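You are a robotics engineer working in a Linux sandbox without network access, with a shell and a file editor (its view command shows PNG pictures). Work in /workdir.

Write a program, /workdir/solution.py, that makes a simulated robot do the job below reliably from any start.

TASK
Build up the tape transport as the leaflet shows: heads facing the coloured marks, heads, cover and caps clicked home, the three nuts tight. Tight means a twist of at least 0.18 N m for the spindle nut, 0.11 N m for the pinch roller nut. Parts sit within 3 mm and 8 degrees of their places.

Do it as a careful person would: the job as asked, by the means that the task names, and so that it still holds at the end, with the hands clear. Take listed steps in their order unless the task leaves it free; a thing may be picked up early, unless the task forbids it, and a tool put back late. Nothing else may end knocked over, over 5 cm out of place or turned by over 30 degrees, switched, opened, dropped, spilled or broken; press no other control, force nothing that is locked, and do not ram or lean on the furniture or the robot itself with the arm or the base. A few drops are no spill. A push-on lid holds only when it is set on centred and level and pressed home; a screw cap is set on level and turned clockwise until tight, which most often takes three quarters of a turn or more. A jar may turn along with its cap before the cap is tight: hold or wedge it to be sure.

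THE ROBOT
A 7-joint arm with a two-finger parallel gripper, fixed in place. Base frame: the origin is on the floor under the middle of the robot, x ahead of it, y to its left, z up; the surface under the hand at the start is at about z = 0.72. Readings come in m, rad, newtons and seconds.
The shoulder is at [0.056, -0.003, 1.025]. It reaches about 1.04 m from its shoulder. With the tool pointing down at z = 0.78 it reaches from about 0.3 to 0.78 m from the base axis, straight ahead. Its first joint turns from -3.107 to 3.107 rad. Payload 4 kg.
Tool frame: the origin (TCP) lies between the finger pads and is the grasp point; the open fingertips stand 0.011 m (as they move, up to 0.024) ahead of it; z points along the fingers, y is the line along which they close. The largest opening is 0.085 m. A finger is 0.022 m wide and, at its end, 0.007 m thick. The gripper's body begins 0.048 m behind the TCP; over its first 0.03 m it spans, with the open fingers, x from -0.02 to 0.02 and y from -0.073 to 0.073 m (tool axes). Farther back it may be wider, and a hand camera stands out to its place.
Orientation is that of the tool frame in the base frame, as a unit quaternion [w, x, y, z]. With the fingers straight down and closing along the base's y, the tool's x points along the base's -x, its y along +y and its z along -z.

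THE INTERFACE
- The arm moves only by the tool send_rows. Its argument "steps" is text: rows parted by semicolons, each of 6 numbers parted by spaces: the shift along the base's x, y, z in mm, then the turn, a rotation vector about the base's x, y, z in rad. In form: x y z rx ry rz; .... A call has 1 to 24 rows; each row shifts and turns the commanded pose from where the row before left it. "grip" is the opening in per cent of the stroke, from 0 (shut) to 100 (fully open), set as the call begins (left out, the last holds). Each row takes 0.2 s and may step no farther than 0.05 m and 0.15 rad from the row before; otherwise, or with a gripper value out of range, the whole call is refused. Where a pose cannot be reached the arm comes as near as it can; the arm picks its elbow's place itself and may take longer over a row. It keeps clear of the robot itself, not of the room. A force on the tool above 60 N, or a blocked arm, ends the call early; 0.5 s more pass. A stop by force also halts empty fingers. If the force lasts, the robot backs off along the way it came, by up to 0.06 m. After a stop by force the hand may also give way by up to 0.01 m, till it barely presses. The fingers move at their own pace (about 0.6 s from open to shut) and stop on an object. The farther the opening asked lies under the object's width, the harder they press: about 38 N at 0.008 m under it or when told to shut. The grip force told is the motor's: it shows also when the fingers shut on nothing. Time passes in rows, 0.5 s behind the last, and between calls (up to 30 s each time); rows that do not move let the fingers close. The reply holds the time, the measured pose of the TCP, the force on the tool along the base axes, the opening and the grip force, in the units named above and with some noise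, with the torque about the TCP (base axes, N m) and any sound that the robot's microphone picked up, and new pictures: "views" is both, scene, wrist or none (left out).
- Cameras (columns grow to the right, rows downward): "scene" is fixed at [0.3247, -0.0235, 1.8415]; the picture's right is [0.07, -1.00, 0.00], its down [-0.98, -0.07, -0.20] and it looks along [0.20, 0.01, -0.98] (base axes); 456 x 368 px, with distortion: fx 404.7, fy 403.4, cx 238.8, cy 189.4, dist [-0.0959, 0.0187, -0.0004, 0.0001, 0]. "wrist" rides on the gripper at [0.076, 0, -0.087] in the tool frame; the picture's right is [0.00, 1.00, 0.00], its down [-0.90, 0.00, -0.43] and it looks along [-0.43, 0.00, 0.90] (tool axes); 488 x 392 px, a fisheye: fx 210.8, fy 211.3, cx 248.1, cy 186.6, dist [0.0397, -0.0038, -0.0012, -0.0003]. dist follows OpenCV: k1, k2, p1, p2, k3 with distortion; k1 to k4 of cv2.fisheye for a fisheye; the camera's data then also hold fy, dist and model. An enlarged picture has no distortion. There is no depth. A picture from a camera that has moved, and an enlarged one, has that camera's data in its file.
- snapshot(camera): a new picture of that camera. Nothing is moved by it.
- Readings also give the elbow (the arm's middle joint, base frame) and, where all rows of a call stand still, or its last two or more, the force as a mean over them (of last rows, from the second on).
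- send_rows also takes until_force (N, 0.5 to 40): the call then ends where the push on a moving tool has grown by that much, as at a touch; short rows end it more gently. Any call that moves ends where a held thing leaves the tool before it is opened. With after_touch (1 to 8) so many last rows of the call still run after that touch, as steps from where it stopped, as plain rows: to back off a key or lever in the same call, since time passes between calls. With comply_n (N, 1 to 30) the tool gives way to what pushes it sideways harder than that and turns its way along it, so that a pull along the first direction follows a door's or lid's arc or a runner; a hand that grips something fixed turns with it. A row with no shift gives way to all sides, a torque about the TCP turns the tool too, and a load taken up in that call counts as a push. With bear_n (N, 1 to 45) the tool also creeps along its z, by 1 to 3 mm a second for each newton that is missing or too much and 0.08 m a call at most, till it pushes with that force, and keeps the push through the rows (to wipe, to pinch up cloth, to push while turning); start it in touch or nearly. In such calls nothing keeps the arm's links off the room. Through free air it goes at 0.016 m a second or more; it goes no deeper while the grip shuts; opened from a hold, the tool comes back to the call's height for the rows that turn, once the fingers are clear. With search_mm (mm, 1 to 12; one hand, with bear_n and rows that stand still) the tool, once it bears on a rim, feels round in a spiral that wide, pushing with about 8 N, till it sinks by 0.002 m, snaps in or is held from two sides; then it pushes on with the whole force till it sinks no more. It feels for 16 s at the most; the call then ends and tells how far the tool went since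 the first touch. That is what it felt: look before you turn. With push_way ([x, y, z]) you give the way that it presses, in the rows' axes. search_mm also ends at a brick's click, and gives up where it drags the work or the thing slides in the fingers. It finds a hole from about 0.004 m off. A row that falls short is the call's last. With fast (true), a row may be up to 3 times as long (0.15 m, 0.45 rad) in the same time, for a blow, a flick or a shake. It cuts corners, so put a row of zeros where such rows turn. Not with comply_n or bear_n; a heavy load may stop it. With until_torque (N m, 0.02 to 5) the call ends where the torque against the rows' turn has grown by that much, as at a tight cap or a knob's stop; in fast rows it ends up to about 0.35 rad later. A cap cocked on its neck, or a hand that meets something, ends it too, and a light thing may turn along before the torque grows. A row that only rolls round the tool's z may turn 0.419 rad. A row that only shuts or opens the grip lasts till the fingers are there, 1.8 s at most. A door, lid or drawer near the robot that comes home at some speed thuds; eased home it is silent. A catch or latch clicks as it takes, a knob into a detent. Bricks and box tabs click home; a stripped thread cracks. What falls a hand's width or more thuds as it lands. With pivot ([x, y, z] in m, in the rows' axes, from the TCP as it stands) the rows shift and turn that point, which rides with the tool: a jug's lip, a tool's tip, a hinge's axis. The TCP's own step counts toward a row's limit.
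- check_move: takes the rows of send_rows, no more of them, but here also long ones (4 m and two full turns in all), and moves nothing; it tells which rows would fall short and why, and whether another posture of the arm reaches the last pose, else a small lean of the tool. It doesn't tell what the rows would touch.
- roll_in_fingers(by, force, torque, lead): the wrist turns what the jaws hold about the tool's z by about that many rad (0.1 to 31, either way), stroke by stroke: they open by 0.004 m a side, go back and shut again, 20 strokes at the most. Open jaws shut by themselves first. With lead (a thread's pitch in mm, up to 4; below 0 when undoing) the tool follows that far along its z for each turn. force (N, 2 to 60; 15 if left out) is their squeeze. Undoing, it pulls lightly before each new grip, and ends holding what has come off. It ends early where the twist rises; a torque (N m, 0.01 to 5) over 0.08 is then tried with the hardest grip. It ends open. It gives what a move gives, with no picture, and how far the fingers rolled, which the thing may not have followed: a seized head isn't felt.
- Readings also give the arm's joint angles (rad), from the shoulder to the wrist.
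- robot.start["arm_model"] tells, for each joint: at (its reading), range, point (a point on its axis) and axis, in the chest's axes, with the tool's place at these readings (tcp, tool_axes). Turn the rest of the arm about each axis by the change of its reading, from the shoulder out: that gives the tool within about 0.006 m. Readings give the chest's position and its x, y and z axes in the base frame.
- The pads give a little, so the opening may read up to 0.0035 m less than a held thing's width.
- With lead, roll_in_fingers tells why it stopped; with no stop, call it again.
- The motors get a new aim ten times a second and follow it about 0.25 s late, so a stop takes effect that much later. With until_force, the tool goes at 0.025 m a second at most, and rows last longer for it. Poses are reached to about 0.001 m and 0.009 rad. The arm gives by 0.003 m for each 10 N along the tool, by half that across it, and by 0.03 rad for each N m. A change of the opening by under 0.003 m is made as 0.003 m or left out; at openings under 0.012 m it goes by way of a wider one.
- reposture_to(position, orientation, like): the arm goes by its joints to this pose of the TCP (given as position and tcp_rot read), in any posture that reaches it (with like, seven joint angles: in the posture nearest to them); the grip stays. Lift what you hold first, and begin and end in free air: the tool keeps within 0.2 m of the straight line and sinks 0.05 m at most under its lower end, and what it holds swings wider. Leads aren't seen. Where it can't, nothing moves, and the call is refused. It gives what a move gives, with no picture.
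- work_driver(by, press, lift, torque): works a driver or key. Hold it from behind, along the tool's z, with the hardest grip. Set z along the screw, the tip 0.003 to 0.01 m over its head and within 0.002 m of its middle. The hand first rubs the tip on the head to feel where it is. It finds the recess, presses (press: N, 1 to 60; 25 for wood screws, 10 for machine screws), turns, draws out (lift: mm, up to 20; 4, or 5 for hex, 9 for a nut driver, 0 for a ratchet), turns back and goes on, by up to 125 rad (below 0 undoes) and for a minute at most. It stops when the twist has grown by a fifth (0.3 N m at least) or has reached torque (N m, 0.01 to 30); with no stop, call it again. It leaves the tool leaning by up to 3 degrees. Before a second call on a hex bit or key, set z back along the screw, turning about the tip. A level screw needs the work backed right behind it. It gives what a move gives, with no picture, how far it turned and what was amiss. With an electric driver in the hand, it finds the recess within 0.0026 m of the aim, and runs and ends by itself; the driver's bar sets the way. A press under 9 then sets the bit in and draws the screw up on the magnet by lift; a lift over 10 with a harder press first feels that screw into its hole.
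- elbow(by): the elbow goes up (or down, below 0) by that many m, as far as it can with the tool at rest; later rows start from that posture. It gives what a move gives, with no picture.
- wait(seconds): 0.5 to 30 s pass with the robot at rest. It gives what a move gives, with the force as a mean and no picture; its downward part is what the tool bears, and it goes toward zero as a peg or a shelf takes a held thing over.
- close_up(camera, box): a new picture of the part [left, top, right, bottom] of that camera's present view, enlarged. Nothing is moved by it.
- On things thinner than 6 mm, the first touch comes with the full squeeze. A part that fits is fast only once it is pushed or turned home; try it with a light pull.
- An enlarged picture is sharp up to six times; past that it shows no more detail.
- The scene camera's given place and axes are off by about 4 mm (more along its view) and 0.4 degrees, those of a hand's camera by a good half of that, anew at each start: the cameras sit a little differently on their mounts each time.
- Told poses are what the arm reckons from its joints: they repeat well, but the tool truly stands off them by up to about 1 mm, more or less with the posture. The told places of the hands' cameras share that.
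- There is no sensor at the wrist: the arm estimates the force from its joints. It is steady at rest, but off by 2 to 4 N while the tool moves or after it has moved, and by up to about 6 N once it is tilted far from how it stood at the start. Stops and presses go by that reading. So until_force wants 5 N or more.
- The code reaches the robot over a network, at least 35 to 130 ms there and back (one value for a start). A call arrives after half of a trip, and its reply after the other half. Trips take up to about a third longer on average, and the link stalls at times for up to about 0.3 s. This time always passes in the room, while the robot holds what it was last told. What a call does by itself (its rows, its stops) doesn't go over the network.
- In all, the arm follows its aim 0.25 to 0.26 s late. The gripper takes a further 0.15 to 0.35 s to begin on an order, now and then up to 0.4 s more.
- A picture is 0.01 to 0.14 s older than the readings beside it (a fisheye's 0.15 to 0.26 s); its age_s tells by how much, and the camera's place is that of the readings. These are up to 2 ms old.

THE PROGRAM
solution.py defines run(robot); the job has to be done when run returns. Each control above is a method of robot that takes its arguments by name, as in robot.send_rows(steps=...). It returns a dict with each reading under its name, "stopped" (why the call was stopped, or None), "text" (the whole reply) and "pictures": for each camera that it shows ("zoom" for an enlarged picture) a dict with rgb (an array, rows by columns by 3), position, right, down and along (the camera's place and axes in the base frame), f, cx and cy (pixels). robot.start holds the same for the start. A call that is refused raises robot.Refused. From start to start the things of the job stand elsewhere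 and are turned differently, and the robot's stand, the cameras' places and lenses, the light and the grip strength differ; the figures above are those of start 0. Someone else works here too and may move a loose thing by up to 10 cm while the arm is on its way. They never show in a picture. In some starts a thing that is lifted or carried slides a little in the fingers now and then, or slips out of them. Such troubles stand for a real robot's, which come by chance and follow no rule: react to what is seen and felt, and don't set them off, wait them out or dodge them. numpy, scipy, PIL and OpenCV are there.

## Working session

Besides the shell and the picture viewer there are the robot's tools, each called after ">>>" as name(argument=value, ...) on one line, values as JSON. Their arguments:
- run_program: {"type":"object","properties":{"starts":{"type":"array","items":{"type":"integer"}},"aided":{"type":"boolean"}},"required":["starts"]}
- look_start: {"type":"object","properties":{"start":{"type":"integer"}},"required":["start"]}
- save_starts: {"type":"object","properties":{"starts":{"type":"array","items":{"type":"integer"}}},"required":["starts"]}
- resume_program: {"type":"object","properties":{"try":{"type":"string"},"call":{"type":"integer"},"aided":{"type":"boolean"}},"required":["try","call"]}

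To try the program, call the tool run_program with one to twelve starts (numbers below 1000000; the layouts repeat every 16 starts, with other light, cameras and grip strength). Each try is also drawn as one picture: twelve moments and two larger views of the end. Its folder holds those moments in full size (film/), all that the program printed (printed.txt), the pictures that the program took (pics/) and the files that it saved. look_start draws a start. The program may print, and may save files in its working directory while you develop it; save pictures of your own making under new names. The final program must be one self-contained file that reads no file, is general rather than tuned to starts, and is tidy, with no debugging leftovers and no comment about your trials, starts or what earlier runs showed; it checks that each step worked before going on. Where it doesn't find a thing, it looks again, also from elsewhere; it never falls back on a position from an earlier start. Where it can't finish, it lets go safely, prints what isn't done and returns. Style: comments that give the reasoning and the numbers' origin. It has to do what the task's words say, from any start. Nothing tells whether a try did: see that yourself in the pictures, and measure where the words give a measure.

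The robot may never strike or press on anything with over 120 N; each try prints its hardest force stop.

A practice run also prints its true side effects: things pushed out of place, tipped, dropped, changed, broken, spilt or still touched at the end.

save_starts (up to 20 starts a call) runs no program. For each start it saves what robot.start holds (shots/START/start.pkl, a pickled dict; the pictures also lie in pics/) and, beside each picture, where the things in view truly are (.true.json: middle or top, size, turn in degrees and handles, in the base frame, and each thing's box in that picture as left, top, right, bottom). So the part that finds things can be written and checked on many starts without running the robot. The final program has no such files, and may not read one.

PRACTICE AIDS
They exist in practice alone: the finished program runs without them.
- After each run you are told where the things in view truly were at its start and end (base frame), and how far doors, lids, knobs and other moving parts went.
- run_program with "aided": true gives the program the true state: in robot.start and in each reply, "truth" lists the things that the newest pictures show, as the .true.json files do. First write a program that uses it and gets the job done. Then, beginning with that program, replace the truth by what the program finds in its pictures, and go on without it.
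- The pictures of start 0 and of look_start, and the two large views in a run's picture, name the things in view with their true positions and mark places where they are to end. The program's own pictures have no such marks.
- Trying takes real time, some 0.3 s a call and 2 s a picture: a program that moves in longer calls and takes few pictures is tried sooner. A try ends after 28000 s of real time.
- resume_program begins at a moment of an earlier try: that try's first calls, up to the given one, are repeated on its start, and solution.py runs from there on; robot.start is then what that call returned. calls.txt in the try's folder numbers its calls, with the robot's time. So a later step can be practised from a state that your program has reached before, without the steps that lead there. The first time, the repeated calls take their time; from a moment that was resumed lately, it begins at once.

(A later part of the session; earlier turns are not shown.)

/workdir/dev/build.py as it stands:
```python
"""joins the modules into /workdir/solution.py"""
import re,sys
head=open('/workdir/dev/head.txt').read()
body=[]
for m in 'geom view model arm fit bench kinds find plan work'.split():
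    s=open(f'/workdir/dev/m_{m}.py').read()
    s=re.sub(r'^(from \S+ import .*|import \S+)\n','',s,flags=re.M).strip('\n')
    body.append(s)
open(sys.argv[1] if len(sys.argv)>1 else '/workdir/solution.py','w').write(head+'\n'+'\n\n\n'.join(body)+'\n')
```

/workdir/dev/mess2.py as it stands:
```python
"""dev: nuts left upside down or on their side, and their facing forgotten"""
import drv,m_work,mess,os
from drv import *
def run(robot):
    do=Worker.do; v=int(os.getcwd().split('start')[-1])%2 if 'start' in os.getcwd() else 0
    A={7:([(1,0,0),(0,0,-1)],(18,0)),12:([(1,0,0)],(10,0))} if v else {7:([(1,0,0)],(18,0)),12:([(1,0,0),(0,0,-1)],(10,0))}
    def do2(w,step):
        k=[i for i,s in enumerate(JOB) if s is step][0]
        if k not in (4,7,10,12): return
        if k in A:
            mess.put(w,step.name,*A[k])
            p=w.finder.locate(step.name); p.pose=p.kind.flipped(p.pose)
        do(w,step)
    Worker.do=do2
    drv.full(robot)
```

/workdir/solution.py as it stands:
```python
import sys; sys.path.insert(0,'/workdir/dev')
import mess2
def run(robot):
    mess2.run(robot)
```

>>> run_program(starts=[7,2,11,6], aided=true)

```text
start 7: the program ran to its end; ended at 1064 s after 418 calls; force stops 0; side effects: none; picture: runs/033_start7/film.png
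truly, at the start (base frame, m): reel table middle [0.613, 0.268, 0.74], turned -90.0 degrees; guide roller middle [0.653, -0.256, 0.74], turned -57.0 degrees; reel table middle [0.601, 0.383, 0.74], turned -122.0 degrees; guide roller middle [0.71, -0.336, 0.74], turned 138.0 degrees; pinch roller middle [0.596, -0.206, 0.74], turned -101.0 degrees; erase head middle [0.758, -0.16, 0.741], turned -109.0 degrees; record head middle [0.767, -0.292, 0.741], turned -60.0 degrees; play head middle [0.745, 0.003, 0.741], turned -42.0 degrees; head cover middle [0.753, 0.324, 0.746], turned 95.0 degrees; spindle nut middle [0.455, 0.266, 0.738], turned 149.0 degrees; roller cap middle [0.512, -0.258, 0.738], turned 127.0 degrees; spindle nut middle [0.513, 0.396, 0.738], turned 150.0 degrees; roller cap middle [0.463, -0.233, 0.738], turned 47.0 degrees; pinch roller nut middle [0.349, -0.28, 0.727], turned 137.0 degrees; red synthesiser plug middle [0.491, -0.364, 0.727], turned -90.0 degrees; red synthesiser plug middle [0.491, -0.406, 0.727], turned -90.0 degrees
truly, at the end (base frame, m): reel table middle [0.625, 0.122, 0.784], turned -102.0 degrees; guide roller middle [0.653, -0.256, 0.74], turned -57.0 degrees; reel table middle [0.601, 0.383, 0.74], turned -122.0 degrees; guide roller middle [0.71, -0.336, 0.74], turned 138.0 degrees; pinch roller middle [0.499, -0.03, 0.784], turned -85.0 degrees; erase head middle [0.758, -0.16, 0.741], turned -109.0 degrees; record head middle [0.767, -0.292, 0.741], turned -61.0 degrees; play head middle [0.745, 0.003, 0.741], turned -42.0 degrees; head cover middle [0.753, 0.324, 0.746], turned 95.0 degrees; spindle nut middle [0.455, 0.266, 0.738], turned 149.0 degrees; roller cap middle [0.512, -0.258, 0.738], turned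 127.0 degrees; spindle nut middle [0.625, 0.122, 0.798], turned -143.0 degrees; roller cap middle [0.463, -0.233, 0.738], turned 47.0 degrees; pinch roller nut middle [0.499, -0.03, 0.799], turned 59.0 degrees; tape transport middle [0.573, 0.04, 0.767], turned -90.0 degrees; brown work board middle [0.613, 0.04, 0.731], turned -90.0 degrees
the pinch roller nut slides past its thread, so it is upside down; trying again
the spindle nut slides past its thread, so it is upside down; trying again
The tape transport is built up.

start 2: the program ran to its end; ended at 1138 s after 455 calls; force stops 0; side effects: none; picture: runs/033_start2/film.png
truly, at the start (base frame, m): reel table middle [0.76, 0.427, 0.74], turned 88.0 degrees; guide roller middle [0.619, -0.216, 0.74], turned -44.0 degrees; reel table middle [0.55, 0.481, 0.736], turned -52.0 degrees; guide roller middle [0.572, -0.3, 0.734], turned 171.0 degrees; pinch roller middle [0.754, -0.258, 0.74], turned 3.0 degrees; erase head middle [0.732, -0.007, 0.741], turned 101.0 degrees; record head middle [0.756, -0.206, 0.741], turned 172.0 degrees; play head middle [0.642, -0.136, 0.741], turned 2.0 degrees; head cover middle [0.698, 0.365, 0.746], turned -90.0 degrees; spindle nut middle [0.548, 0.363, 0.738], turned -5.0 degrees; roller cap middle [0.513, -0.21, 0.738], turned 62.0 degrees; spindle nut middle [0.491, 0.399, 0.738], turned -171.0 degrees; roller cap middle [0.315, -0.159, 0.726], turned -164.0 degrees; pinch roller nut middle [0.391, -0.112, 0.727], turned 144.0 degrees; tape transport middle [0.573, 0.09, 0.767], turned -90.0 degrees; brown work board middle [0.613, 0.09, 0.731], turned -90.0 degrees
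truly, at the end (base frame, m): reel table middle [0.625, 0.172, 0.784], turned 5.0 degrees; guide roller middle [0.619, -0.216, 0.74], turned -44.0 degrees; reel table middle [0.55, 0.482, 0.736], turned -52.0 degrees; guide roller middle [0.573, -0.301, 0.734], turned 168.0 degrees; pinch roller middle [0.499, 0.02, 0.784], turned 44.0 degrees; erase head middle [0.732, -0.007, 0.741], turned 102.0 degrees; record head middle [0.756, -0.206, 0.741], turned 173.0 degrees; play head middle [0.642, -0.136, 0.741], turned 2.0 degrees; head cover middle [0.698, 0.365, 0.746], turned -90.0 degrees; spindle nut middle [0.625, 0.172, 0.798], turned -88.0 degrees; roller cap middle [0.513, -0.21, 0.738], turned 62.0 degrees; spindle nut middle [0.491, 0.399, 0.738], turned -171.0 degrees; roller cap middle [0.315, -0.159, 0.726], turned -164.0 degrees; pinch roller nut middle [0.499, 0.02, 0.799], turned 171.0 degrees; tape transport middle [0.573, 0.09, 0.767], turned -90.0 degrees; brown work board middle [0.613, 0.09, 0.731], turned -90.0 degrees
the pinch roller nut slides past its thread, so it is upside down; trying again
the spindle nut slides past its thread, so it is upside down; trying again
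The tape transport is built up.

start 11: the program ran to its end; ended at 1062 s after 422 calls; force stops 0; side effects: none; picture: runs/033_start11/film.png
truly, at the start (base frame, m): reel table middle [0.613, 0.268, 0.74], turned -90.0 degrees; guide roller middle [0.497, -0.353, 0.736], turned 167.0 degrees; reel table middle [0.594, 0.436, 0.736], turned 175.0 degrees; guide roller middle [0.443, -0.332, 0.734], turned 133.0 degrees; pinch roller middle [0.591, -0.304, 0.74], turned 125.0 degrees; erase head middle [0.62, -0.185, 0.741], turned 72.0 degrees; record head middle [0.731, -0.307, 0.741], turned -70.0 degrees; play head middle [0.74, -0.175, 0.741], turned -20.0 degrees; head cover middle [0.717, 0.327, 0.746], turned 106.0 degrees; spindle nut middle [0.442, 0.279, 0.733], turned 11.0 degrees; roller cap middle [0.476, -0.177, 0.738], turned -118.0 degrees; spindle nut middle [0.554, 0.352, 0.738], turned 153.0 degrees; roller cap middle [0.424, -0.256, 0.726], turned 180.0 degrees; pinch roller nut middle [0.554, -0.18, 0.738], turned -1.0 degrees; tape transport middle [0.573, 0.04, 0.767], turned -90.0 degrees; brown work board middle [0.613, 0.04, 0.731], turned -90.0 degrees
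truly, at the end (base frame, m): reel table middle [0.625, 0.122, 0.784], turned -103.0 degrees; guide roller middle [0.497, -0.353, 0.735], turned 169.0 degrees; reel table middle [0.594, 0.436, 0.735], turned 174.0 degrees; guide roller middle [0.442, -0.332, 0.734], turned 132.0 degrees; pinch roller middle [0.499, -0.03, 0.784], turned 149.0 degrees; erase head middle [0.62, -0.185, 0.741], turned 72.0 degrees; record head middle [0.731, -0.307, 0.741], turned -70.0 degrees; play head middle [0.74, -0.175, 0.741], turned -20.0 degrees; head cover middle [0.717, 0.327, 0.746], turned 106.0 degrees; spindle nut middle [0.441, 0.279, 0.732], turned 12.0 degrees; roller cap middle [0.476, -0.177, 0.738], turned -118.0 degrees; spindle nut middle [0.625, 0.122, 0.798], turned 71.0 degrees; roller cap middle [0.424, -0.256, 0.726], turned 180.0 degrees; pinch roller nut middle [0.499, -0.03, 0.799], turned 173.0 degrees; tape transport middle [0.573, 0.04, 0.767], turned -90.0 degrees; brown work board middle [0.613, 0.04, 0.731], turned -90.0 degrees
the pinch roller nut slides past its thread, so it is upside down; trying again
the spindle nut slides past its thread, so it is upside down; trying again
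The tape transport is built up.

start 6: the program ran to its end; ended at 1101 s after 420 calls; force stops 0; side effects: none; picture: runs/033_start6/film.png
truly, at the start (base frame, m): reel table middle [0.613, 0.268, 0.74], turned -90.0 degrees; guide roller middle [0.632, -0.249, 0.74], turned 170.0 degrees; reel table middle [0.616, 0.436, 0.735], turned 112.0 degrees; guide roller middle [0.72, -0.327, 0.74], turned 0.0 degrees; pinch roller middle [0.653, -0.332, 0.74], turned -116.0 degrees; erase head middle [0.763, -0.192, 0.741], turned -135.0 degrees; record head middle [0.75, -0.259, 0.741], turned -90.0 degrees; play head middle [0.618, -0.182, 0.741], turned 46.0 degrees; head cover middle [0.689, 0.279, 0.746], turned -81.0 degrees; spindle nut middle [0.414, 0.237, 0.727], turned 108.0 degrees; roller cap middle [0.485, -0.173, 0.738], turned 32.0 degrees; spindle nut middle [0.578, 0.36, 0.738], turned 102.0 degrees; roller cap middle [0.376, -0.251, 0.726], turned 87.0 degrees; pinch roller nut middle [0.521, -0.276, 0.738], turned 170.0 degrees; tape transport middle [0.573, 0.04, 0.767], turned -90.0 degrees; brown work board middle [0.613, 0.04, 0.731], turned -90.0 degrees
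truly, at the end (base frame, m): reel table middle [0.625, 0.122, 0.784], turned -155.0 degrees; guide roller middle [0.632, -0.249, 0.74], turned 170.0 degrees; reel table middle [0.616, 0.436, 0.735], turned 111.0 degrees; guide roller middle [0.72, -0.327, 0.74], turned 0.0 degrees; pinch roller middle [0.499, -0.03, 0.784], turned -48.0 degrees; erase head middle [0.763, -0.192, 0.741], turned -135.0 degrees; record head middle [0.75, -0.259, 0.741], turned -90.0 degrees; play head middle [0.618, -0.182, 0.741], turned 46.0 degrees; head cover middle [0.689, 0.279, 0.746], turned -81.0 degrees; spindle nut middle [0.414, 0.237, 0.727], turned 108.0 degrees; roller cap middle [0.485, -0.173, 0.738], turned 32.0 degrees; spindle nut middle [0.625, 0.122, 0.798], turned 105.0 degrees; roller cap middle [0.376, -0.251, 0.726], turned 87.0 degrees; pinch roller nut middle [0.499, -0.03, 0.799], turned -158.0 degrees; tape transport middle [0.573, 0.04, 0.767], turned -90.0 degrees; brown work board middle [0.613, 0.04, 0.731], turned -90.0 degrees
the pinch roller nut slides past its thread, so it is upside down; trying again
the spindle nut slides past its thread, so it is upside down; trying again
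The tape transport is built up.
```

```bash
cd /workdir; (cd dev; python build.py); cmp solution.py cand_033.py && echo same; python -c "import ast;ast.parse(open('solution.py').read())"; grep -n "^import\|^from\|open(\|pickle\|truth" solution.py
```

```text
same
7:import collections
8:import functools
9:import itertools
11:import cv2
12:import numpy as np
13:from scipy import sparse
14:from scipy.spatial import cKDTree
15:from scipy.spatial.transform import Rotation
17:import numpy as np
```

>>> run_program(starts=[200,201,202,203,204,205,206,207,208,209,210,211])

```text
start 200: the program ran to its end; ended at 1411 s after 529 calls; force stops 0; side effects: none; picture: runs/034_start200/film.png
truly, at the start (base frame, m): reel table middle [0.604, 0.425, 0.739], turned 58.0 degrees; guide roller middle [0.603, -0.17, 0.74], turned -90.0 degrees; reel table middle [0.456, 0.436, 0.735], turned -140.0 degrees; guide roller middle [0.596, -0.279, 0.74], turned 10.0 degrees; pinch roller middle [0.693, -0.337, 0.74], turned -127.0 degrees; erase head middle [0.643, -0.162, 0.741], turned -162.0 degrees; record head middle [0.748, -0.293, 0.741], turned -82.0 degrees; play head middle [0.714, -0.025, 0.741], turned -128.0 degrees; head cover middle [0.709, 0.379, 0.746], turned -78.0 degrees; spindle nut middle [0.401, 0.248, 0.727], turned 14.0 degrees; roller cap middle [0.396, -0.168, 0.726], turned -160.0 degrees; spindle nut middle [0.586, 0.25, 0.738], turned 175.0 degrees; roller cap middle [0.528, -0.281, 0.738], turned -34.0 degrees; pinch roller nut middle [0.444, -0.26, 0.732], turned -160.0 degrees; tape transport middle [0.573, 0.04, 0.767], turned -90.0 degrees; brown work board middle [0.613, 0.04, 0.731], turned -90.0 degrees
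truly, at the end (base frame, m): reel table middle [0.626, 0.122, 0.784], turned 9.0 degrees; guide roller middle [0.537, -0.087, 0.784], turned -64.0 degrees; reel table middle [0.626, -0.042, 0.784], turned 126.0 degrees; guide roller middle [0.523, 0.163, 0.784], turned 53.0 degrees; pinch roller middle [0.5, -0.03, 0.784], turned -35.0 degrees; head cover middle [0.517, 0.062, 0.795], turned -90.0 degrees; spindle nut middle [0.625, -0.042, 0.798], turned -35.0 degrees; roller cap middle [0.537, -0.086, 0.798], turned -176.0 degrees; spindle nut middle [0.625, 0.122, 0.798], turned 135.0 degrees; roller cap middle [0.523, 0.164, 0.798], turned 11.0 degrees; pinch roller nut middle [0.499, -0.03, 0.799], turned 166.0 degrees; tape transport middle [0.573, 0.04, 0.767], turned -90.0 degrees; brown work board middle [0.613, 0.04, 0.731], turned -90.0 degrees; tape transport leaflet middle [0.886, 0.04, 0.853], turned -90.0 degrees; red synthesiser plug middle [0.491, -0.364, 0.727], turned -90.0 degrees
The tape transport is built up.

start 201: the program ran to its end; ended at 1387 s after 515 calls; force stops 0; side effects: none; picture: runs/034_start201/film.png
truly, at the start (base frame, m): reel table middle [0.613, 0.368, 0.74], turned -90.0 degrees; guide roller middle [0.599, -0.202, 0.74], turned 15.0 degrees; reel table middle [0.58, 0.515, 0.74], turned 116.0 degrees; guide roller middle [0.733, -0.143, 0.74], turned 164.0 degrees; pinch roller middle [0.759, -0.202, 0.74], turned -14.0 degrees; erase head middle [0.758, -0.054, 0.741], turned -107.0 degrees; record head middle [0.715, -0.227, 0.741], turned -102.0 degrees; play head middle [0.734, -0.003, 0.741], turned -50.0 degrees; head cover middle [0.708, 0.472, 0.746], turned 55.0 degrees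; spindle nut middle [0.462, 0.388, 0.738], turned -112.0 degrees; roller cap middle [0.481, -0.063, 0.738], turned 142.0 degrees; spindle nut middle [0.486, 0.46, 0.738], turned 32.0 degrees; roller cap middle [0.491, -0.128, 0.738], turned 22.0 degrees; pinch roller nut middle [0.548, -0.14, 0.738], turned 102.0 degrees; tape transport middle [0.573, 0.14, 0.767], turned -90.0 degrees; brown work board middle [0.613, 0.14, 0.731], turned -90.0 degrees
truly, at the end (base frame, m): reel table middle [0.626, 0.222, 0.784], turned -101.0 degrees; guide roller middle [0.524, 0.264, 0.784], turned 71.0 degrees; reel table middle [0.626, 0.058, 0.784], turned 119.0 degrees; guide roller middle [0.537, 0.014, 0.784], turned 176.0 degrees; pinch roller middle [0.499, 0.07, 0.784], turned 39.0 degrees; head cover middle [0.517, 0.162, 0.795], turned -90.0 degrees; spindle nut middle [0.625, 0.058, 0.798], turned 156.0 degrees; roller cap middle [0.537, 0.014, 0.798], turned -179.0 degrees; spindle nut middle [0.625, 0.222, 0.798], turned -9.0 degrees; roller cap middle [0.523, 0.264, 0.798], turned 74.0 degrees; pinch roller nut middle [0.499, 0.07, 0.799], turned 123.0 degrees; tape transport middle [0.573, 0.14, 0.767], turned -90.0 degrees; brown work board middle [0.613, 0.14, 0.731], turned -90.0 degrees; tape transport leaflet middle [0.886, 0.14, 0.853], turned -90.0 degrees; red synthesiser plug middle [0.491, -0.264, 0.727], turned -90.0 degrees
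the head cover isn't where it was; trying again
The tape transport is built up.

start 202: the program ran to its end; ended at 1503 s after 572 calls; force stops 0; side effects: none; picture: runs/034_start202/film.png
truly, at the start (base frame, m): reel table middle [0.613, 0.468, 0.74], turned -90.0 degrees; guide roller middle [0.667, -0.153, 0.732], turned -146.0 degrees; reel table middle [0.606, 0.631, 0.736], turned -39.0 degrees; guide roller middle [0.796, -0.111, 0.732], turned -93.0 degrees; pinch roller middle [0.552, -0.148, 0.738], turned -100.0 degrees; erase head middle [0.717, 0.217, 0.741], turned -12.0 degrees; record head middle [0.625, -0.096, 0.741], turned -147.0 degrees; play head middle [0.74, 0.056, 0.741], turned -47.0 degrees; head cover middle [0.718, 0.491, 0.746], turned -87.0 degrees; spindle nut middle [0.445, 0.461, 0.734], turned -78.0 degrees; roller cap middle [0.47, -0.034, 0.738], turned -75.0 degrees; spindle nut middle [0.49, 0.578, 0.738], turned -173.0 degrees; roller cap middle [0.44, -0.106, 0.726], turned -113.0 degrees; pinch roller nut middle [0.524, 0.004, 0.738], turned 55.0 degrees; tape transport middle [0.573, 0.24, 0.767], turned -90.0 degrees; brown work board middle [0.613, 0.24, 0.731], turned -90.0 degrees
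truly, at the end (base frame, m): reel table middle [0.625, 0.322, 0.784], turned -108.0 degrees; guide roller middle [0.523, 0.364, 0.784], turned -24.0 degrees; reel table middle [0.625, 0.158, 0.784], turned 9.0 degrees; guide roller middle [0.537, 0.114, 0.784], turned -160.0 degrees; pinch roller middle [0.499, 0.17, 0.784], turned 19.0 degrees; head cover middle [0.517, 0.262, 0.795], turned -90.0 degrees; spindle nut middle [0.625, 0.158, 0.798], turned 89.0 degrees; roller cap middle [0.523, 0.364, 0.798], turned -36.0 degrees; spindle nut middle [0.625, 0.322, 0.798], turned 145.0 degrees; roller cap middle [0.537, 0.114, 0.798], turned -97.0 degrees; pinch roller nut middle [0.499, 0.17, 0.799], turned 74.0 degrees; tape transport middle [0.573, 0.24, 0.767], turned -90.0 degrees; brown work board middle [0.613, 0.24, 0.731], turned -90.0 degrees; tape transport leaflet middle [0.886, 0.24, 0.853], turned -90.0 degrees
the reel table didn't come up; trying again
The tape transport is built up.

start 203: the program ran to its end; ended at 1389 s after 505 calls; force stops 0; side effects: none; picture: runs/034_start203/film.png
truly, at the start (base frame, m): reel table middle [0.613, 0.268, 0.74], turned -90.0 degrees; guide roller middle [0.497, -0.353, 0.736], turned 167.0 degrees; reel table middle [0.594, 0.436, 0.736], turned 175.0 degrees; guide roller middle [0.443, -0.332, 0.734], turned 133.0 degrees; pinch roller middle [0.591, -0.304, 0.74], turned 125.0 degrees; erase head middle [0.62, -0.185, 0.741], turned 72.0 degrees; record head middle [0.731, -0.307, 0.741], turned -70.0 degrees; play head middle [0.74, -0.175, 0.741], turned -20.0 degrees; head cover middle [0.717, 0.327, 0.746], turned 106.0 degrees; spindle nut middle [0.442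, 0.279, 0.733], turned 11.0 degrees; roller cap middle [0.476, -0.177, 0.738], turned -118.0 degrees; spindle nut middle [0.554, 0.352, 0.738], turned 153.0 degrees; roller cap middle [0.424, -0.256, 0.726], turned 180.0 degrees; pinch roller nut middle [0.554, -0.18, 0.738], turned -1.0 degrees; tape transport middle [0.573, 0.04, 0.767], turned -90.0 degrees; brown work board middle [0.613, 0.04, 0.731], turned -90.0 degrees
truly, at the end (base frame, m): reel table middle [0.625, 0.121, 0.784], turned -100.0 degrees; guide roller middle [0.523, 0.163, 0.784], turned 111.0 degrees; reel table middle [0.625, -0.043, 0.784], turned 82.0 degrees; guide roller middle [0.537, -0.086, 0.784], turned -49.0 degrees; pinch roller middle [0.499, -0.031, 0.784], turned -171.0 degrees; head cover middle [0.517, 0.062, 0.795], turned -90.0 degrees; spindle nut middle [0.625, -0.042, 0.798], turned -56.0 degrees; roller cap middle [0.523, 0.164, 0.798], turned -81.0 degrees; spindle nut middle [0.625, 0.122, 0.798], turned 112.0 degrees; roller cap middle [0.537, -0.086, 0.798], turned -171.0 degrees; pinch roller nut middle [0.499, -0.03, 0.799], turned 13.0 degrees; tape transport middle [0.573, 0.04, 0.767], turned -90.0 degrees; brown work board middle [0.613, 0.04, 0.731], turned -90.0 degrees; tape transport leaflet middle [0.886, 0.04, 0.853], turned -90.0 degrees; red synthesiser plug middle [0.494, -0.366, 0.727], turned -89.0 degrees
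the reel table didn't come up; trying again
The tape transport is built up.

start 204: the program ran to its end; ended at 1671 s after 648 calls; force stops 0; side effects: none; picture: runs/034_start204/film.png
truly, at the start (base frame, m): reel table middle [0.64, 0.358, 0.74], turned 143.0 degrees; guide roller middle [0.603, -0.07, 0.74], turned -90.0 degrees; reel table middle [0.669, 0.527, 0.738], turned -175.0 degrees; guide roller middle [0.73, -0.191, 0.74], turned -39.0 degrees; pinch roller middle [0.629, -0.15, 0.74], turned 111.0 degrees; erase head middle [0.76, -0.018, 0.741], turned 97.0 degrees; record head middle [0.465, -0.236, 0.741], turned -87.0 degrees; play head middle [0.795, -0.13, 0.731], turned -2.0 degrees; head cover middle [0.779, 0.426, 0.744], turned 161.0 degrees; spindle nut middle [0.55, 0.378, 0.738], turned -5.0 degrees; roller cap middle [0.335, -0.135, 0.726], turned 30.0 degrees; spindle nut middle [0.44, 0.492, 0.732], turned 44.0 degrees; roller cap middle [0.44, -0.17, 0.726], turned 110.0 degrees; pinch roller nut middle [0.378, -0.084, 0.727], turned 174.0 degrees; tape transport middle [0.573, 0.14, 0.767], turned -90.0 degrees; brown work board middle [0.613, 0.14, 0.731], turned -90.0 degrees
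truly, at the end (base frame, m): reel table middle [0.625, 0.222, 0.784], turned 124.0 degrees; guide roller middle [0.537, 0.014, 0.784], turned -62.0 degrees; reel table middle [0.625, 0.059, 0.784], turned -81.0 degrees; guide roller middle [0.523, 0.264, 0.784], turned 12.0 degrees; pinch roller middle [0.499, 0.07, 0.784], turned 152.0 degrees; head cover middle [0.517, 0.162, 0.795], turned -90.0 degrees; spindle nut middle [0.625, 0.222, 0.798], turned -35.0 degrees; roller cap middle [0.537, 0.014, 0.798], turned 64.0 degrees; spindle nut middle [0.625, 0.058, 0.798], turned -111.0 degrees; roller cap middle [0.523, 0.264, 0.798], turned 144.0 degrees; pinch roller nut middle [0.499, 0.07, 0.799], turned 173.0 degrees; tape transport middle [0.573, 0.14, 0.767], turned -90.0 degrees; brown work board middle [0.613, 0.14, 0.731], turned -90.0 degrees; tape transport leaflet middle [0.886, 0.14, 0.853], turned -90.0 degrees; red synthesiser plug middle [0.491, -0.264, 0.727], turned -90.0 degrees
the erase head isn't where it was; trying again
the hand didn't arrive (stopped in row 4: the held thing left the tool; the commanded pose is now the measured one); trying again
the hand didn't arrive (stopped in row 16: the held thing left the tool; the commanded pose is now the measured one); trying again
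The tape transport is built up.

start 205: the program ran to its end; ended at 1377 s after 516 calls; force stops 0; side effects: none; picture: runs/034_start205/film.png
truly, at the start (base frame, m): reel table middle [0.612, 0.446, 0.74], turned 3.0 degrees; guide roller middle [0.481, -0.183, 0.74], turned 62.0 degrees; reel table middle [0.596, 0.562, 0.74], turned 20.0 degrees; guide roller middle [0.783, -0.118, 0.734], turned 124.0 degrees; pinch roller middle [0.574, -0.178, 0.74], turned 16.0 degrees; erase head middle [0.717, 0.105, 0.741], turned 79.0 degrees; record head middle [0.654, -0.172, 0.741], turned 133.0 degrees; play head middle [0.726, 0.0, 0.741], turned -77.0 degrees; head cover middle [0.731, 0.43, 0.746], turned -111.0 degrees; spindle nut middle [0.551, 0.391, 0.738], turned -151.0 degrees; roller cap middle [0.455, -0.041, 0.738], turned -61.0 degrees; spindle nut middle [0.47, 0.499, 0.738], turned 22.0 degrees; roller cap middle [0.459, -0.119, 0.738], turned -163.0 degrees; pinch roller nut middle [0.499, -0.049, 0.738], turned 144.0 degrees; red synthesiser plug middle [0.491, -0.214, 0.727], turned -90.0 degrees; red synthesiser plug middle [0.491, -0.256, 0.727], turned -90.0 degrees
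truly, at the end (base frame, m): reel table middle [0.626, 0.271, 0.784], turned -18.0 degrees; guide roller middle [0.523, 0.313, 0.784], turned 125.0 degrees; reel table middle [0.625, 0.108, 0.784], turned 16.0 degrees; guide roller middle [0.537, 0.063, 0.784], turned -143.0 degrees; pinch roller middle [0.5, 0.12, 0.784], turned 76.0 degrees; head cover middle [0.517, 0.212, 0.795], turned -90.0 degrees; spindle nut middle [0.625, 0.272, 0.798], turned 160.0 degrees; roller cap middle [0.523, 0.314, 0.798], turned -24.0 degrees; spindle nut middle [0.625, 0.108, 0.798], turned -20.0 degrees; roller cap middle [0.537, 0.064, 0.798], turned -142.0 degrees; pinch roller nut middle [0.499, 0.12, 0.799], turned 163.0 degrees; tape transport middle [0.573, 0.19, 0.767], turned -90.0 degrees; brown work board middle [0.613, 0.19, 0.731], turned -90.0 degrees; tape transport leaflet middle [0.886, 0.19, 0.853], turned -90.0 degrees
The tape transport is built up.

start 206: the program ran to its end; ended at 1385 s after 515 calls; force stops 0; side effects: none; picture: runs/034_start206/film.png
truly, at the start (base frame, m): reel table middle [0.613, 0.468, 0.74], turned -90.0 degrees; guide roller middle [0.599, -0.15, 0.734], turned -60.0 degrees; reel table middle [0.626, 0.596, 0.74], turned 115.0 degrees; guide roller middle [0.541, -0.15, 0.734], turned -27.0 degrees; pinch roller middle [0.655, -0.153, 0.735], turned -125.0 degrees; erase head middle [0.75, -0.009, 0.741], turned -140.0 degrees; record head middle [0.748, -0.089, 0.741], turned -103.0 degrees; play head middle [0.659, -0.006, 0.741], turned 7.0 degrees; head cover middle [0.714, 0.487, 0.746], turned 136.0 degrees; spindle nut middle [0.547, 0.498, 0.738], turned -39.0 degrees; roller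 cap middle [0.481, -0.114, 0.738], turned -6.0 degrees; spindle nut middle [0.56, 0.559, 0.738], turned -89.0 degrees; roller cap middle [0.462, 0.042, 0.738], turned 87.0 degrees; pinch roller nut middle [0.56, 0.028, 0.738], turned -77.0 degrees; red synthesiser plug middle [0.491, -0.206, 0.727], turned -90.0 degrees; red synthesiser plug middle [0.491, -0.164, 0.727], turned -90.0 degrees
truly, at the end (base frame, m): reel table middle [0.625, 0.321, 0.784], turned -101.0 degrees; guide roller middle [0.538, 0.114, 0.784], turned -111.0 degrees; reel table middle [0.626, 0.157, 0.784], turned 56.0 degrees; guide roller middle [0.524, 0.363, 0.784], turned 101.0 degrees; pinch roller middle [0.499, 0.169, 0.784], turned -77.0 degrees; head cover middle [0.517, 0.262, 0.795], turned -90.0 degrees; spindle nut middle [0.625, 0.322, 0.798], turned -114.0 degrees; roller cap middle [0.523, 0.364, 0.798], turned 43.0 degrees; spindle nut middle [0.625, 0.158, 0.798], turned -134.0 degrees; roller cap middle [0.537, 0.114, 0.798], turned 75.0 degrees; pinch roller nut middle [0.499, 0.17, 0.799], turned -59.0 degrees; tape transport middle [0.573, 0.24, 0.767], turned -90.0 degrees; brown work board middle [0.613, 0.24, 0.731], turned -90.0 degrees; tape transport leaflet middle [0.886, 0.24, 0.853], turned -90.0 degrees; red synthesiser plug middle [0.49, -0.164, 0.727], turned -90.0 degrees
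what the fingers shut on hasn't the width of the spindle nut; trying again
The tape transport is built up.

start 207: the program ran to its end; ended at 1477 s after 548 calls; force stops 0; side effects: none; picture: runs/034_start207/film.png
truly, at the start (base frame, m): reel table middle [0.663, 0.368, 0.74], turned -90.0 degrees; guide roller middle [0.646, -0.117, 0.74], turned -93.0 degrees; reel table middle [0.648, 0.471, 0.74], turned 46.0 degrees; guide roller middle [0.668, -0.206, 0.74], turned -135.0 degrees; pinch roller middle [0.786, -0.147, 0.74], turned -59.0 degrees; erase head middle [0.711, -0.051, 0.741], turned -24.0 degrees; record head middle [0.557, -0.249, 0.736], turned -90.0 degrees; play head middle [0.768, -0.044, 0.741], turned 97.0 degrees; head cover middle [0.839, 0.433, 0.743], turned 8.0 degrees; spindle nut middle [0.515, 0.384, 0.738], turned -134.0 degrees; roller cap middle [0.489, -0.18, 0.726], turned 58.0 degrees; spindle nut middle [0.492, 0.493, 0.733], turned -131.0 degrees; roller cap middle [0.507, -0.102, 0.738], turned -58.0 degrees; pinch roller nut middle [0.608, -0.184, 0.738], turned -53.0 degrees; tape transport middle [0.623, 0.14, 0.767], turned -90.0 degrees; brown work board middle [0.663, 0.14, 0.731], turned -90.0 degrees
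truly, at the end (base frame, m): reel table middle [0.676, 0.221, 0.784], turned -101.0 degrees; guide roller middle [0.587, 0.014, 0.784], turned -81.0 degrees; reel table middle [0.676, 0.057, 0.784], turned 15.0 degrees; guide roller middle [0.573, 0.263, 0.784], turned -93.0 degrees; pinch roller middle [0.549, 0.069, 0.784], turned -10.0 degrees; head cover middle [0.567, 0.162, 0.795], turned -90.0 degrees; spindle nut middle [0.675, 0.222, 0.798], turned 179.0 degrees; roller cap middle [0.587, 0.014, 0.798], turned 60.0 degrees; spindle nut middle [0.675, 0.058, 0.798], turned -148.0 degrees; roller cap middle [0.573, 0.264, 0.798], turned -12.0 degrees; pinch roller nut middle [0.549, 0.07, 0.799], turned -56.0 degrees; tape transport middle [0.623, 0.14, 0.767], turned -90.0 degrees; brown work board middle [0.663, 0.14, 0.731], turned -90.0 degrees; tape transport leaflet middle [0.936, 0.14, 0.853], turned -90.0 degrees
The tape transport is built up.

start 208: the program ran to its end; ended at 888 s after 456 calls; force stops 0; side effects: none; picture: runs/034_start208/film.png
truly, at the start (base frame, m): reel table middle [0.648, 0.327, 0.74], turned 32.0 degrees; guide roller middle [0.678, -0.303, 0.74], turned -179.0 degrees; reel table middle [0.596, 0.435, 0.736], turned -166.0 degrees; guide roller middle [0.816, -0.245, 0.74], turned -68.0 degrees; pinch roller middle [0.646, -0.252, 0.74], turned -8.0 degrees; erase head middle [0.67, -0.162, 0.741], turned -79.0 degrees; record head middle [0.498, -0.351, 0.729], turned -98.0 degrees; play head middle [0.809, -0.046, 0.741], turned -101.0 degrees; head cover middle [0.742, 0.408, 0.745], turned -109.0 degrees; spindle nut middle [0.543, 0.248, 0.738], turned 127.0 degrees; roller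 cap middle [0.505, -0.151, 0.738], turned 51.0 degrees; spindle nut middle [0.422, 0.38, 0.727], turned -29.0 degrees; roller cap middle [0.43, -0.213, 0.726], turned 91.0 degrees; pinch roller nut middle [0.53, -0.311, 0.738], turned 88.0 degrees; tape transport middle [0.623, 0.04, 0.767], turned -90.0 degrees; red synthesiser plug middle [0.541, -0.364, 0.727], turned -90.0 degrees
truly, at the end (base frame, m): reel table middle [0.648, 0.327, 0.74], turned 32.0 degrees; guide roller middle [0.678, -0.303, 0.74], turned -179.0 degrees; reel table middle [0.596, 0.435, 0.736], turned -166.0 degrees; guide roller middle [0.816, -0.245, 0.74], turned -68.0 degrees; pinch roller middle [0.646, -0.252, 0.74], turned -8.0 degrees; erase head middle [0.567, 0.092, 0.788], turned -91.0 degrees; record head middle [0.609, 0.031, 0.783], turned 141.0 degrees; play head middle [0.809, -0.046, 0.741], turned -101.0 degrees; head cover middle [0.742, 0.408, 0.745], turned -109.0 degrees; spindle nut middle [0.543, 0.248, 0.738], turned 127.0 degrees; roller cap middle [0.505, -0.151, 0.738], turned 51.0 degrees; spindle nut middle [0.422, 0.38, 0.727], turned -29.0 degrees; roller cap middle [0.43, -0.213, 0.726], turned 91.0 degrees; pinch roller nut middle [0.53, -0.311, 0.738], turned 88.0 degrees; tape transport middle [0.623, 0.04, 0.767], turned -90.0 degrees; brown work board middle [0.663, 0.04, 0.731], turned -90.0 degrees
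the record head didn't come up; trying again
the hand didn't arrive (stopped in row 4: the held thing left the tool; the commanded pose is now the measured one); trying again
Stopped, as the record head is nowhere in sight. Not done: record head, play head, head cover, pinch roller, guide roller, guide roller, pinch roller nut, roller cap, roller cap, reel table, reel table, spindle nut, spindle nut.

start 209: the program ran to its end; ended at 1603 s after 623 calls; force stops 0; side effects: none; picture: runs/034_start209/film.png
truly, at the start (base frame, m): reel table middle [0.734, 0.038, 0.74], turned 130.0 degrees; guide roller middle [0.603, -0.37, 0.74], turned -90.0 degrees; reel table middle [0.59, 0.108, 0.74], turned -48.0 degrees; guide roller middle [0.491, -0.55, 0.741], turned 60.0 degrees; pinch roller middle [0.765, -0.548, 0.736], turned 13.0 degrees; erase head middle [0.644, -0.359, 0.741], turned -166.0 degrees; record head middle [0.579, -0.548, 0.736], turned -90.0 degrees; play head middle [0.732, -0.364, 0.741], turned -155.0 degrees; head cover middle [0.73, 0.156, 0.746], turned -9.0 degrees; spindle nut middle [0.445, 0.08, 0.734], turned 74.0 degrees; roller cap middle [0.457, -0.367, 0.738], turned 7.0 degrees; spindle nut middle [0.482, 0.175, 0.738], turned -160.0 degrees; roller cap middle [0.529, -0.405, 0.738], turned -109.0 degrees; pinch roller nut middle [0.482, -0.493, 0.738], turned 106.0 degrees
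truly, at the end (base frame, m): reel table middle [0.625, -0.078, 0.784], turned 125.0 degrees; guide roller middle [0.537, -0.286, 0.784], turned -77.0 degrees; reel table middle [0.625, -0.242, 0.784], turned -133.0 degrees; guide roller middle [0.523, -0.036, 0.784], turned 112.0 degrees; pinch roller middle [0.499, -0.23, 0.784], turned 10.0 degrees; head cover middle [0.517, -0.138, 0.795], turned -90.0 degrees; spindle nut middle [0.625, -0.242, 0.798], turned -21.0 degrees; roller cap middle [0.537, -0.286, 0.798], turned 18.0 degrees; spindle nut middle [0.625, -0.078, 0.798], turned 156.0 degrees; roller cap middle [0.523, -0.036, 0.798], turned -76.0 degrees; pinch roller nut middle [0.499, -0.23, 0.799], turned 143.0 degrees; tape transport middle [0.573, -0.16, 0.767], turned -90.0 degrees; brown work board middle [0.613, -0.16, 0.731], turned -90.0 degrees; tape transport leaflet middle [0.886, -0.16, 0.853], turned -90.0 degrees
what the fingers shut on hasn't the width of the erase head; trying again
what the fingers shut on hasn't the width of the erase head; trying again
the erase head isn't where it was; trying again
the hand didn't arrive (stopped in row 24: the held thing left the tool; the commanded pose is now the measured one); trying again
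the hand didn't arrive (stopped in row 18: the held thing left the tool; the commanded pose is now the measured one); trying again
The tape transport is built up.

start 210: the program ran to its end; ended at 1429 s after 521 calls; force stops 0; side effects: none; picture: runs/034_start210/film.png
truly, at the start (base frame, m): reel table middle [0.76, 0.427, 0.74], turned 88.0 degrees; guide roller middle [0.619, -0.216, 0.74], turned -44.0 degrees; reel table middle [0.55, 0.481, 0.736], turned -52.0 degrees; guide roller middle [0.572, -0.3, 0.734], turned 171.0 degrees; pinch roller middle [0.754, -0.258, 0.74], turned 3.0 degrees; erase head middle [0.732, -0.007, 0.741], turned 101.0 degrees; record head middle [0.756, -0.206, 0.741], turned 172.0 degrees; play head middle [0.642, -0.136, 0.741], turned 2.0 degrees; head cover middle [0.698, 0.365, 0.746], turned -90.0 degrees; spindle nut middle [0.548, 0.363, 0.738], turned -5.0 degrees; roller cap middle [0.513, -0.21, 0.738], turned 62.0 degrees; spindle nut middle [0.491, 0.399, 0.738], turned -171.0 degrees; roller cap middle [0.315, -0.159, 0.726], turned -164.0 degrees; pinch roller nut middle [0.391, -0.112, 0.727], turned 144.0 degrees; tape transport middle [0.573, 0.09, 0.767], turned -90.0 degrees; brown work board middle [0.613, 0.09, 0.731], turned -90.0 degrees
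truly, at the end (base frame, m): reel table middle [0.625, 0.172, 0.784], turned 32.0 degrees; guide roller middle [0.523, 0.214, 0.784], turned -3.0 degrees; reel table middle [0.625, 0.008, 0.784], turned -106.0 degrees; guide roller middle [0.537, -0.036, 0.784], turned -110.0 degrees; pinch roller middle [0.499, 0.02, 0.784], turned 53.0 degrees; head cover middle [0.517, 0.112, 0.795], turned -90.0 degrees; spindle nut middle [0.625, 0.172, 0.798], turned -41.0 degrees; roller cap middle [0.523, 0.214, 0.798], turned 116.0 degrees; spindle nut middle [0.625, 0.008, 0.798], turned 133.0 degrees; roller cap middle [0.537, -0.036, 0.798], turned -171.0 degrees; pinch roller nut middle [0.499, 0.02, 0.799], turned 154.0 degrees; tape transport middle [0.573, 0.09, 0.767], turned -90.0 degrees; brown work board middle [0.613, 0.09, 0.731], turned -90.0 degrees; tape transport leaflet middle [0.886, 0.09, 0.853], turned -90.0 degrees; red synthesiser plug middle [0.491, -0.314, 0.727], turned -90.0 degrees
the hand didn't arrive (stopped in row 11: the held thing left the tool; the commanded pose is now the measured one); trying again
The tape transport is built up.

start 211: the program ran to its end; ended at 1120 s after 529 calls; force stops 0; side effects: none; picture: runs/034_start211/film.png
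truly, at the start (base frame, m): reel table middle [0.779, 0.307, 0.738], turned 118.0 degrees; guide roller middle [0.743, -0.331, 0.74], turned 38.0 degrees; reel table middle [0.594, 0.332, 0.74], turned -31.0 degrees; guide roller middle [0.685, -0.332, 0.74], turned -114.0 degrees; pinch roller middle [0.591, -0.231, 0.74], turned 88.0 degrees; erase head middle [0.752, 0.084, 0.741], turned -46.0 degrees; record head middle [0.687, -0.286, 0.749], turned -90.0 degrees; play head middle [0.609, -0.163, 0.741], turned 104.0 degrees; head cover middle [0.68, 0.417, 0.744], turned -88.0 degrees; spindle nut middle [0.345, 0.179, 0.727], turned 142.0 degrees; roller cap middle [0.495, -0.209, 0.738], turned 155.0 degrees; spindle nut middle [0.48, 0.373, 0.738], turned 127.0 degrees; roller cap middle [0.472, -0.292, 0.738], turned -50.0 degrees; pinch roller nut middle [0.438, -0.226, 0.727], turned -177.0 degrees; red synthesiser plug middle [0.491, -0.364, 0.727], turned -90.0 degrees; red synthesiser plug middle [0.491, -0.406, 0.727], turned -90.0 degrees
truly, at the end (base frame, m): reel table middle [0.87, 0.309, 0.728], turned 141.0 degrees; guide roller middle [0.537, -0.086, 0.784], turned 53.0 degrees; reel table middle [0.625, 0.122, 0.784], turned -49.0 degrees; guide roller middle [0.523, 0.164, 0.784], turned -20.0 degrees; pinch roller middle [0.499, -0.03, 0.784], turned 146.0 degrees; erase head middle [0.517, 0.092, 0.788], turned -92.0 degrees; record head middle [0.517, 0.062, 0.787], turned -90.0 degrees; play head middle [0.517, 0.032, 0.787], turned -93.0 degrees; head cover middle [0.517, 0.062, 0.795], turned -90.0 degrees; spindle nut middle [0.345, 0.179, 0.727], turned 142.0 degrees; roller cap middle [0.523, 0.164, 0.798], turned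 -165.0 degrees; spindle nut middle [0.48, 0.373, 0.738], turned 127.0 degrees; roller cap middle [0.537, -0.086, 0.798], turned -27.0 degrees; pinch roller nut middle [0.499, -0.03, 0.799], turned -168.0 degrees
the reel table isn't where it was; trying again
Stopped, as the reel table is nowhere in sight. Not done: reel table, spindle nut, spindle nut.
```

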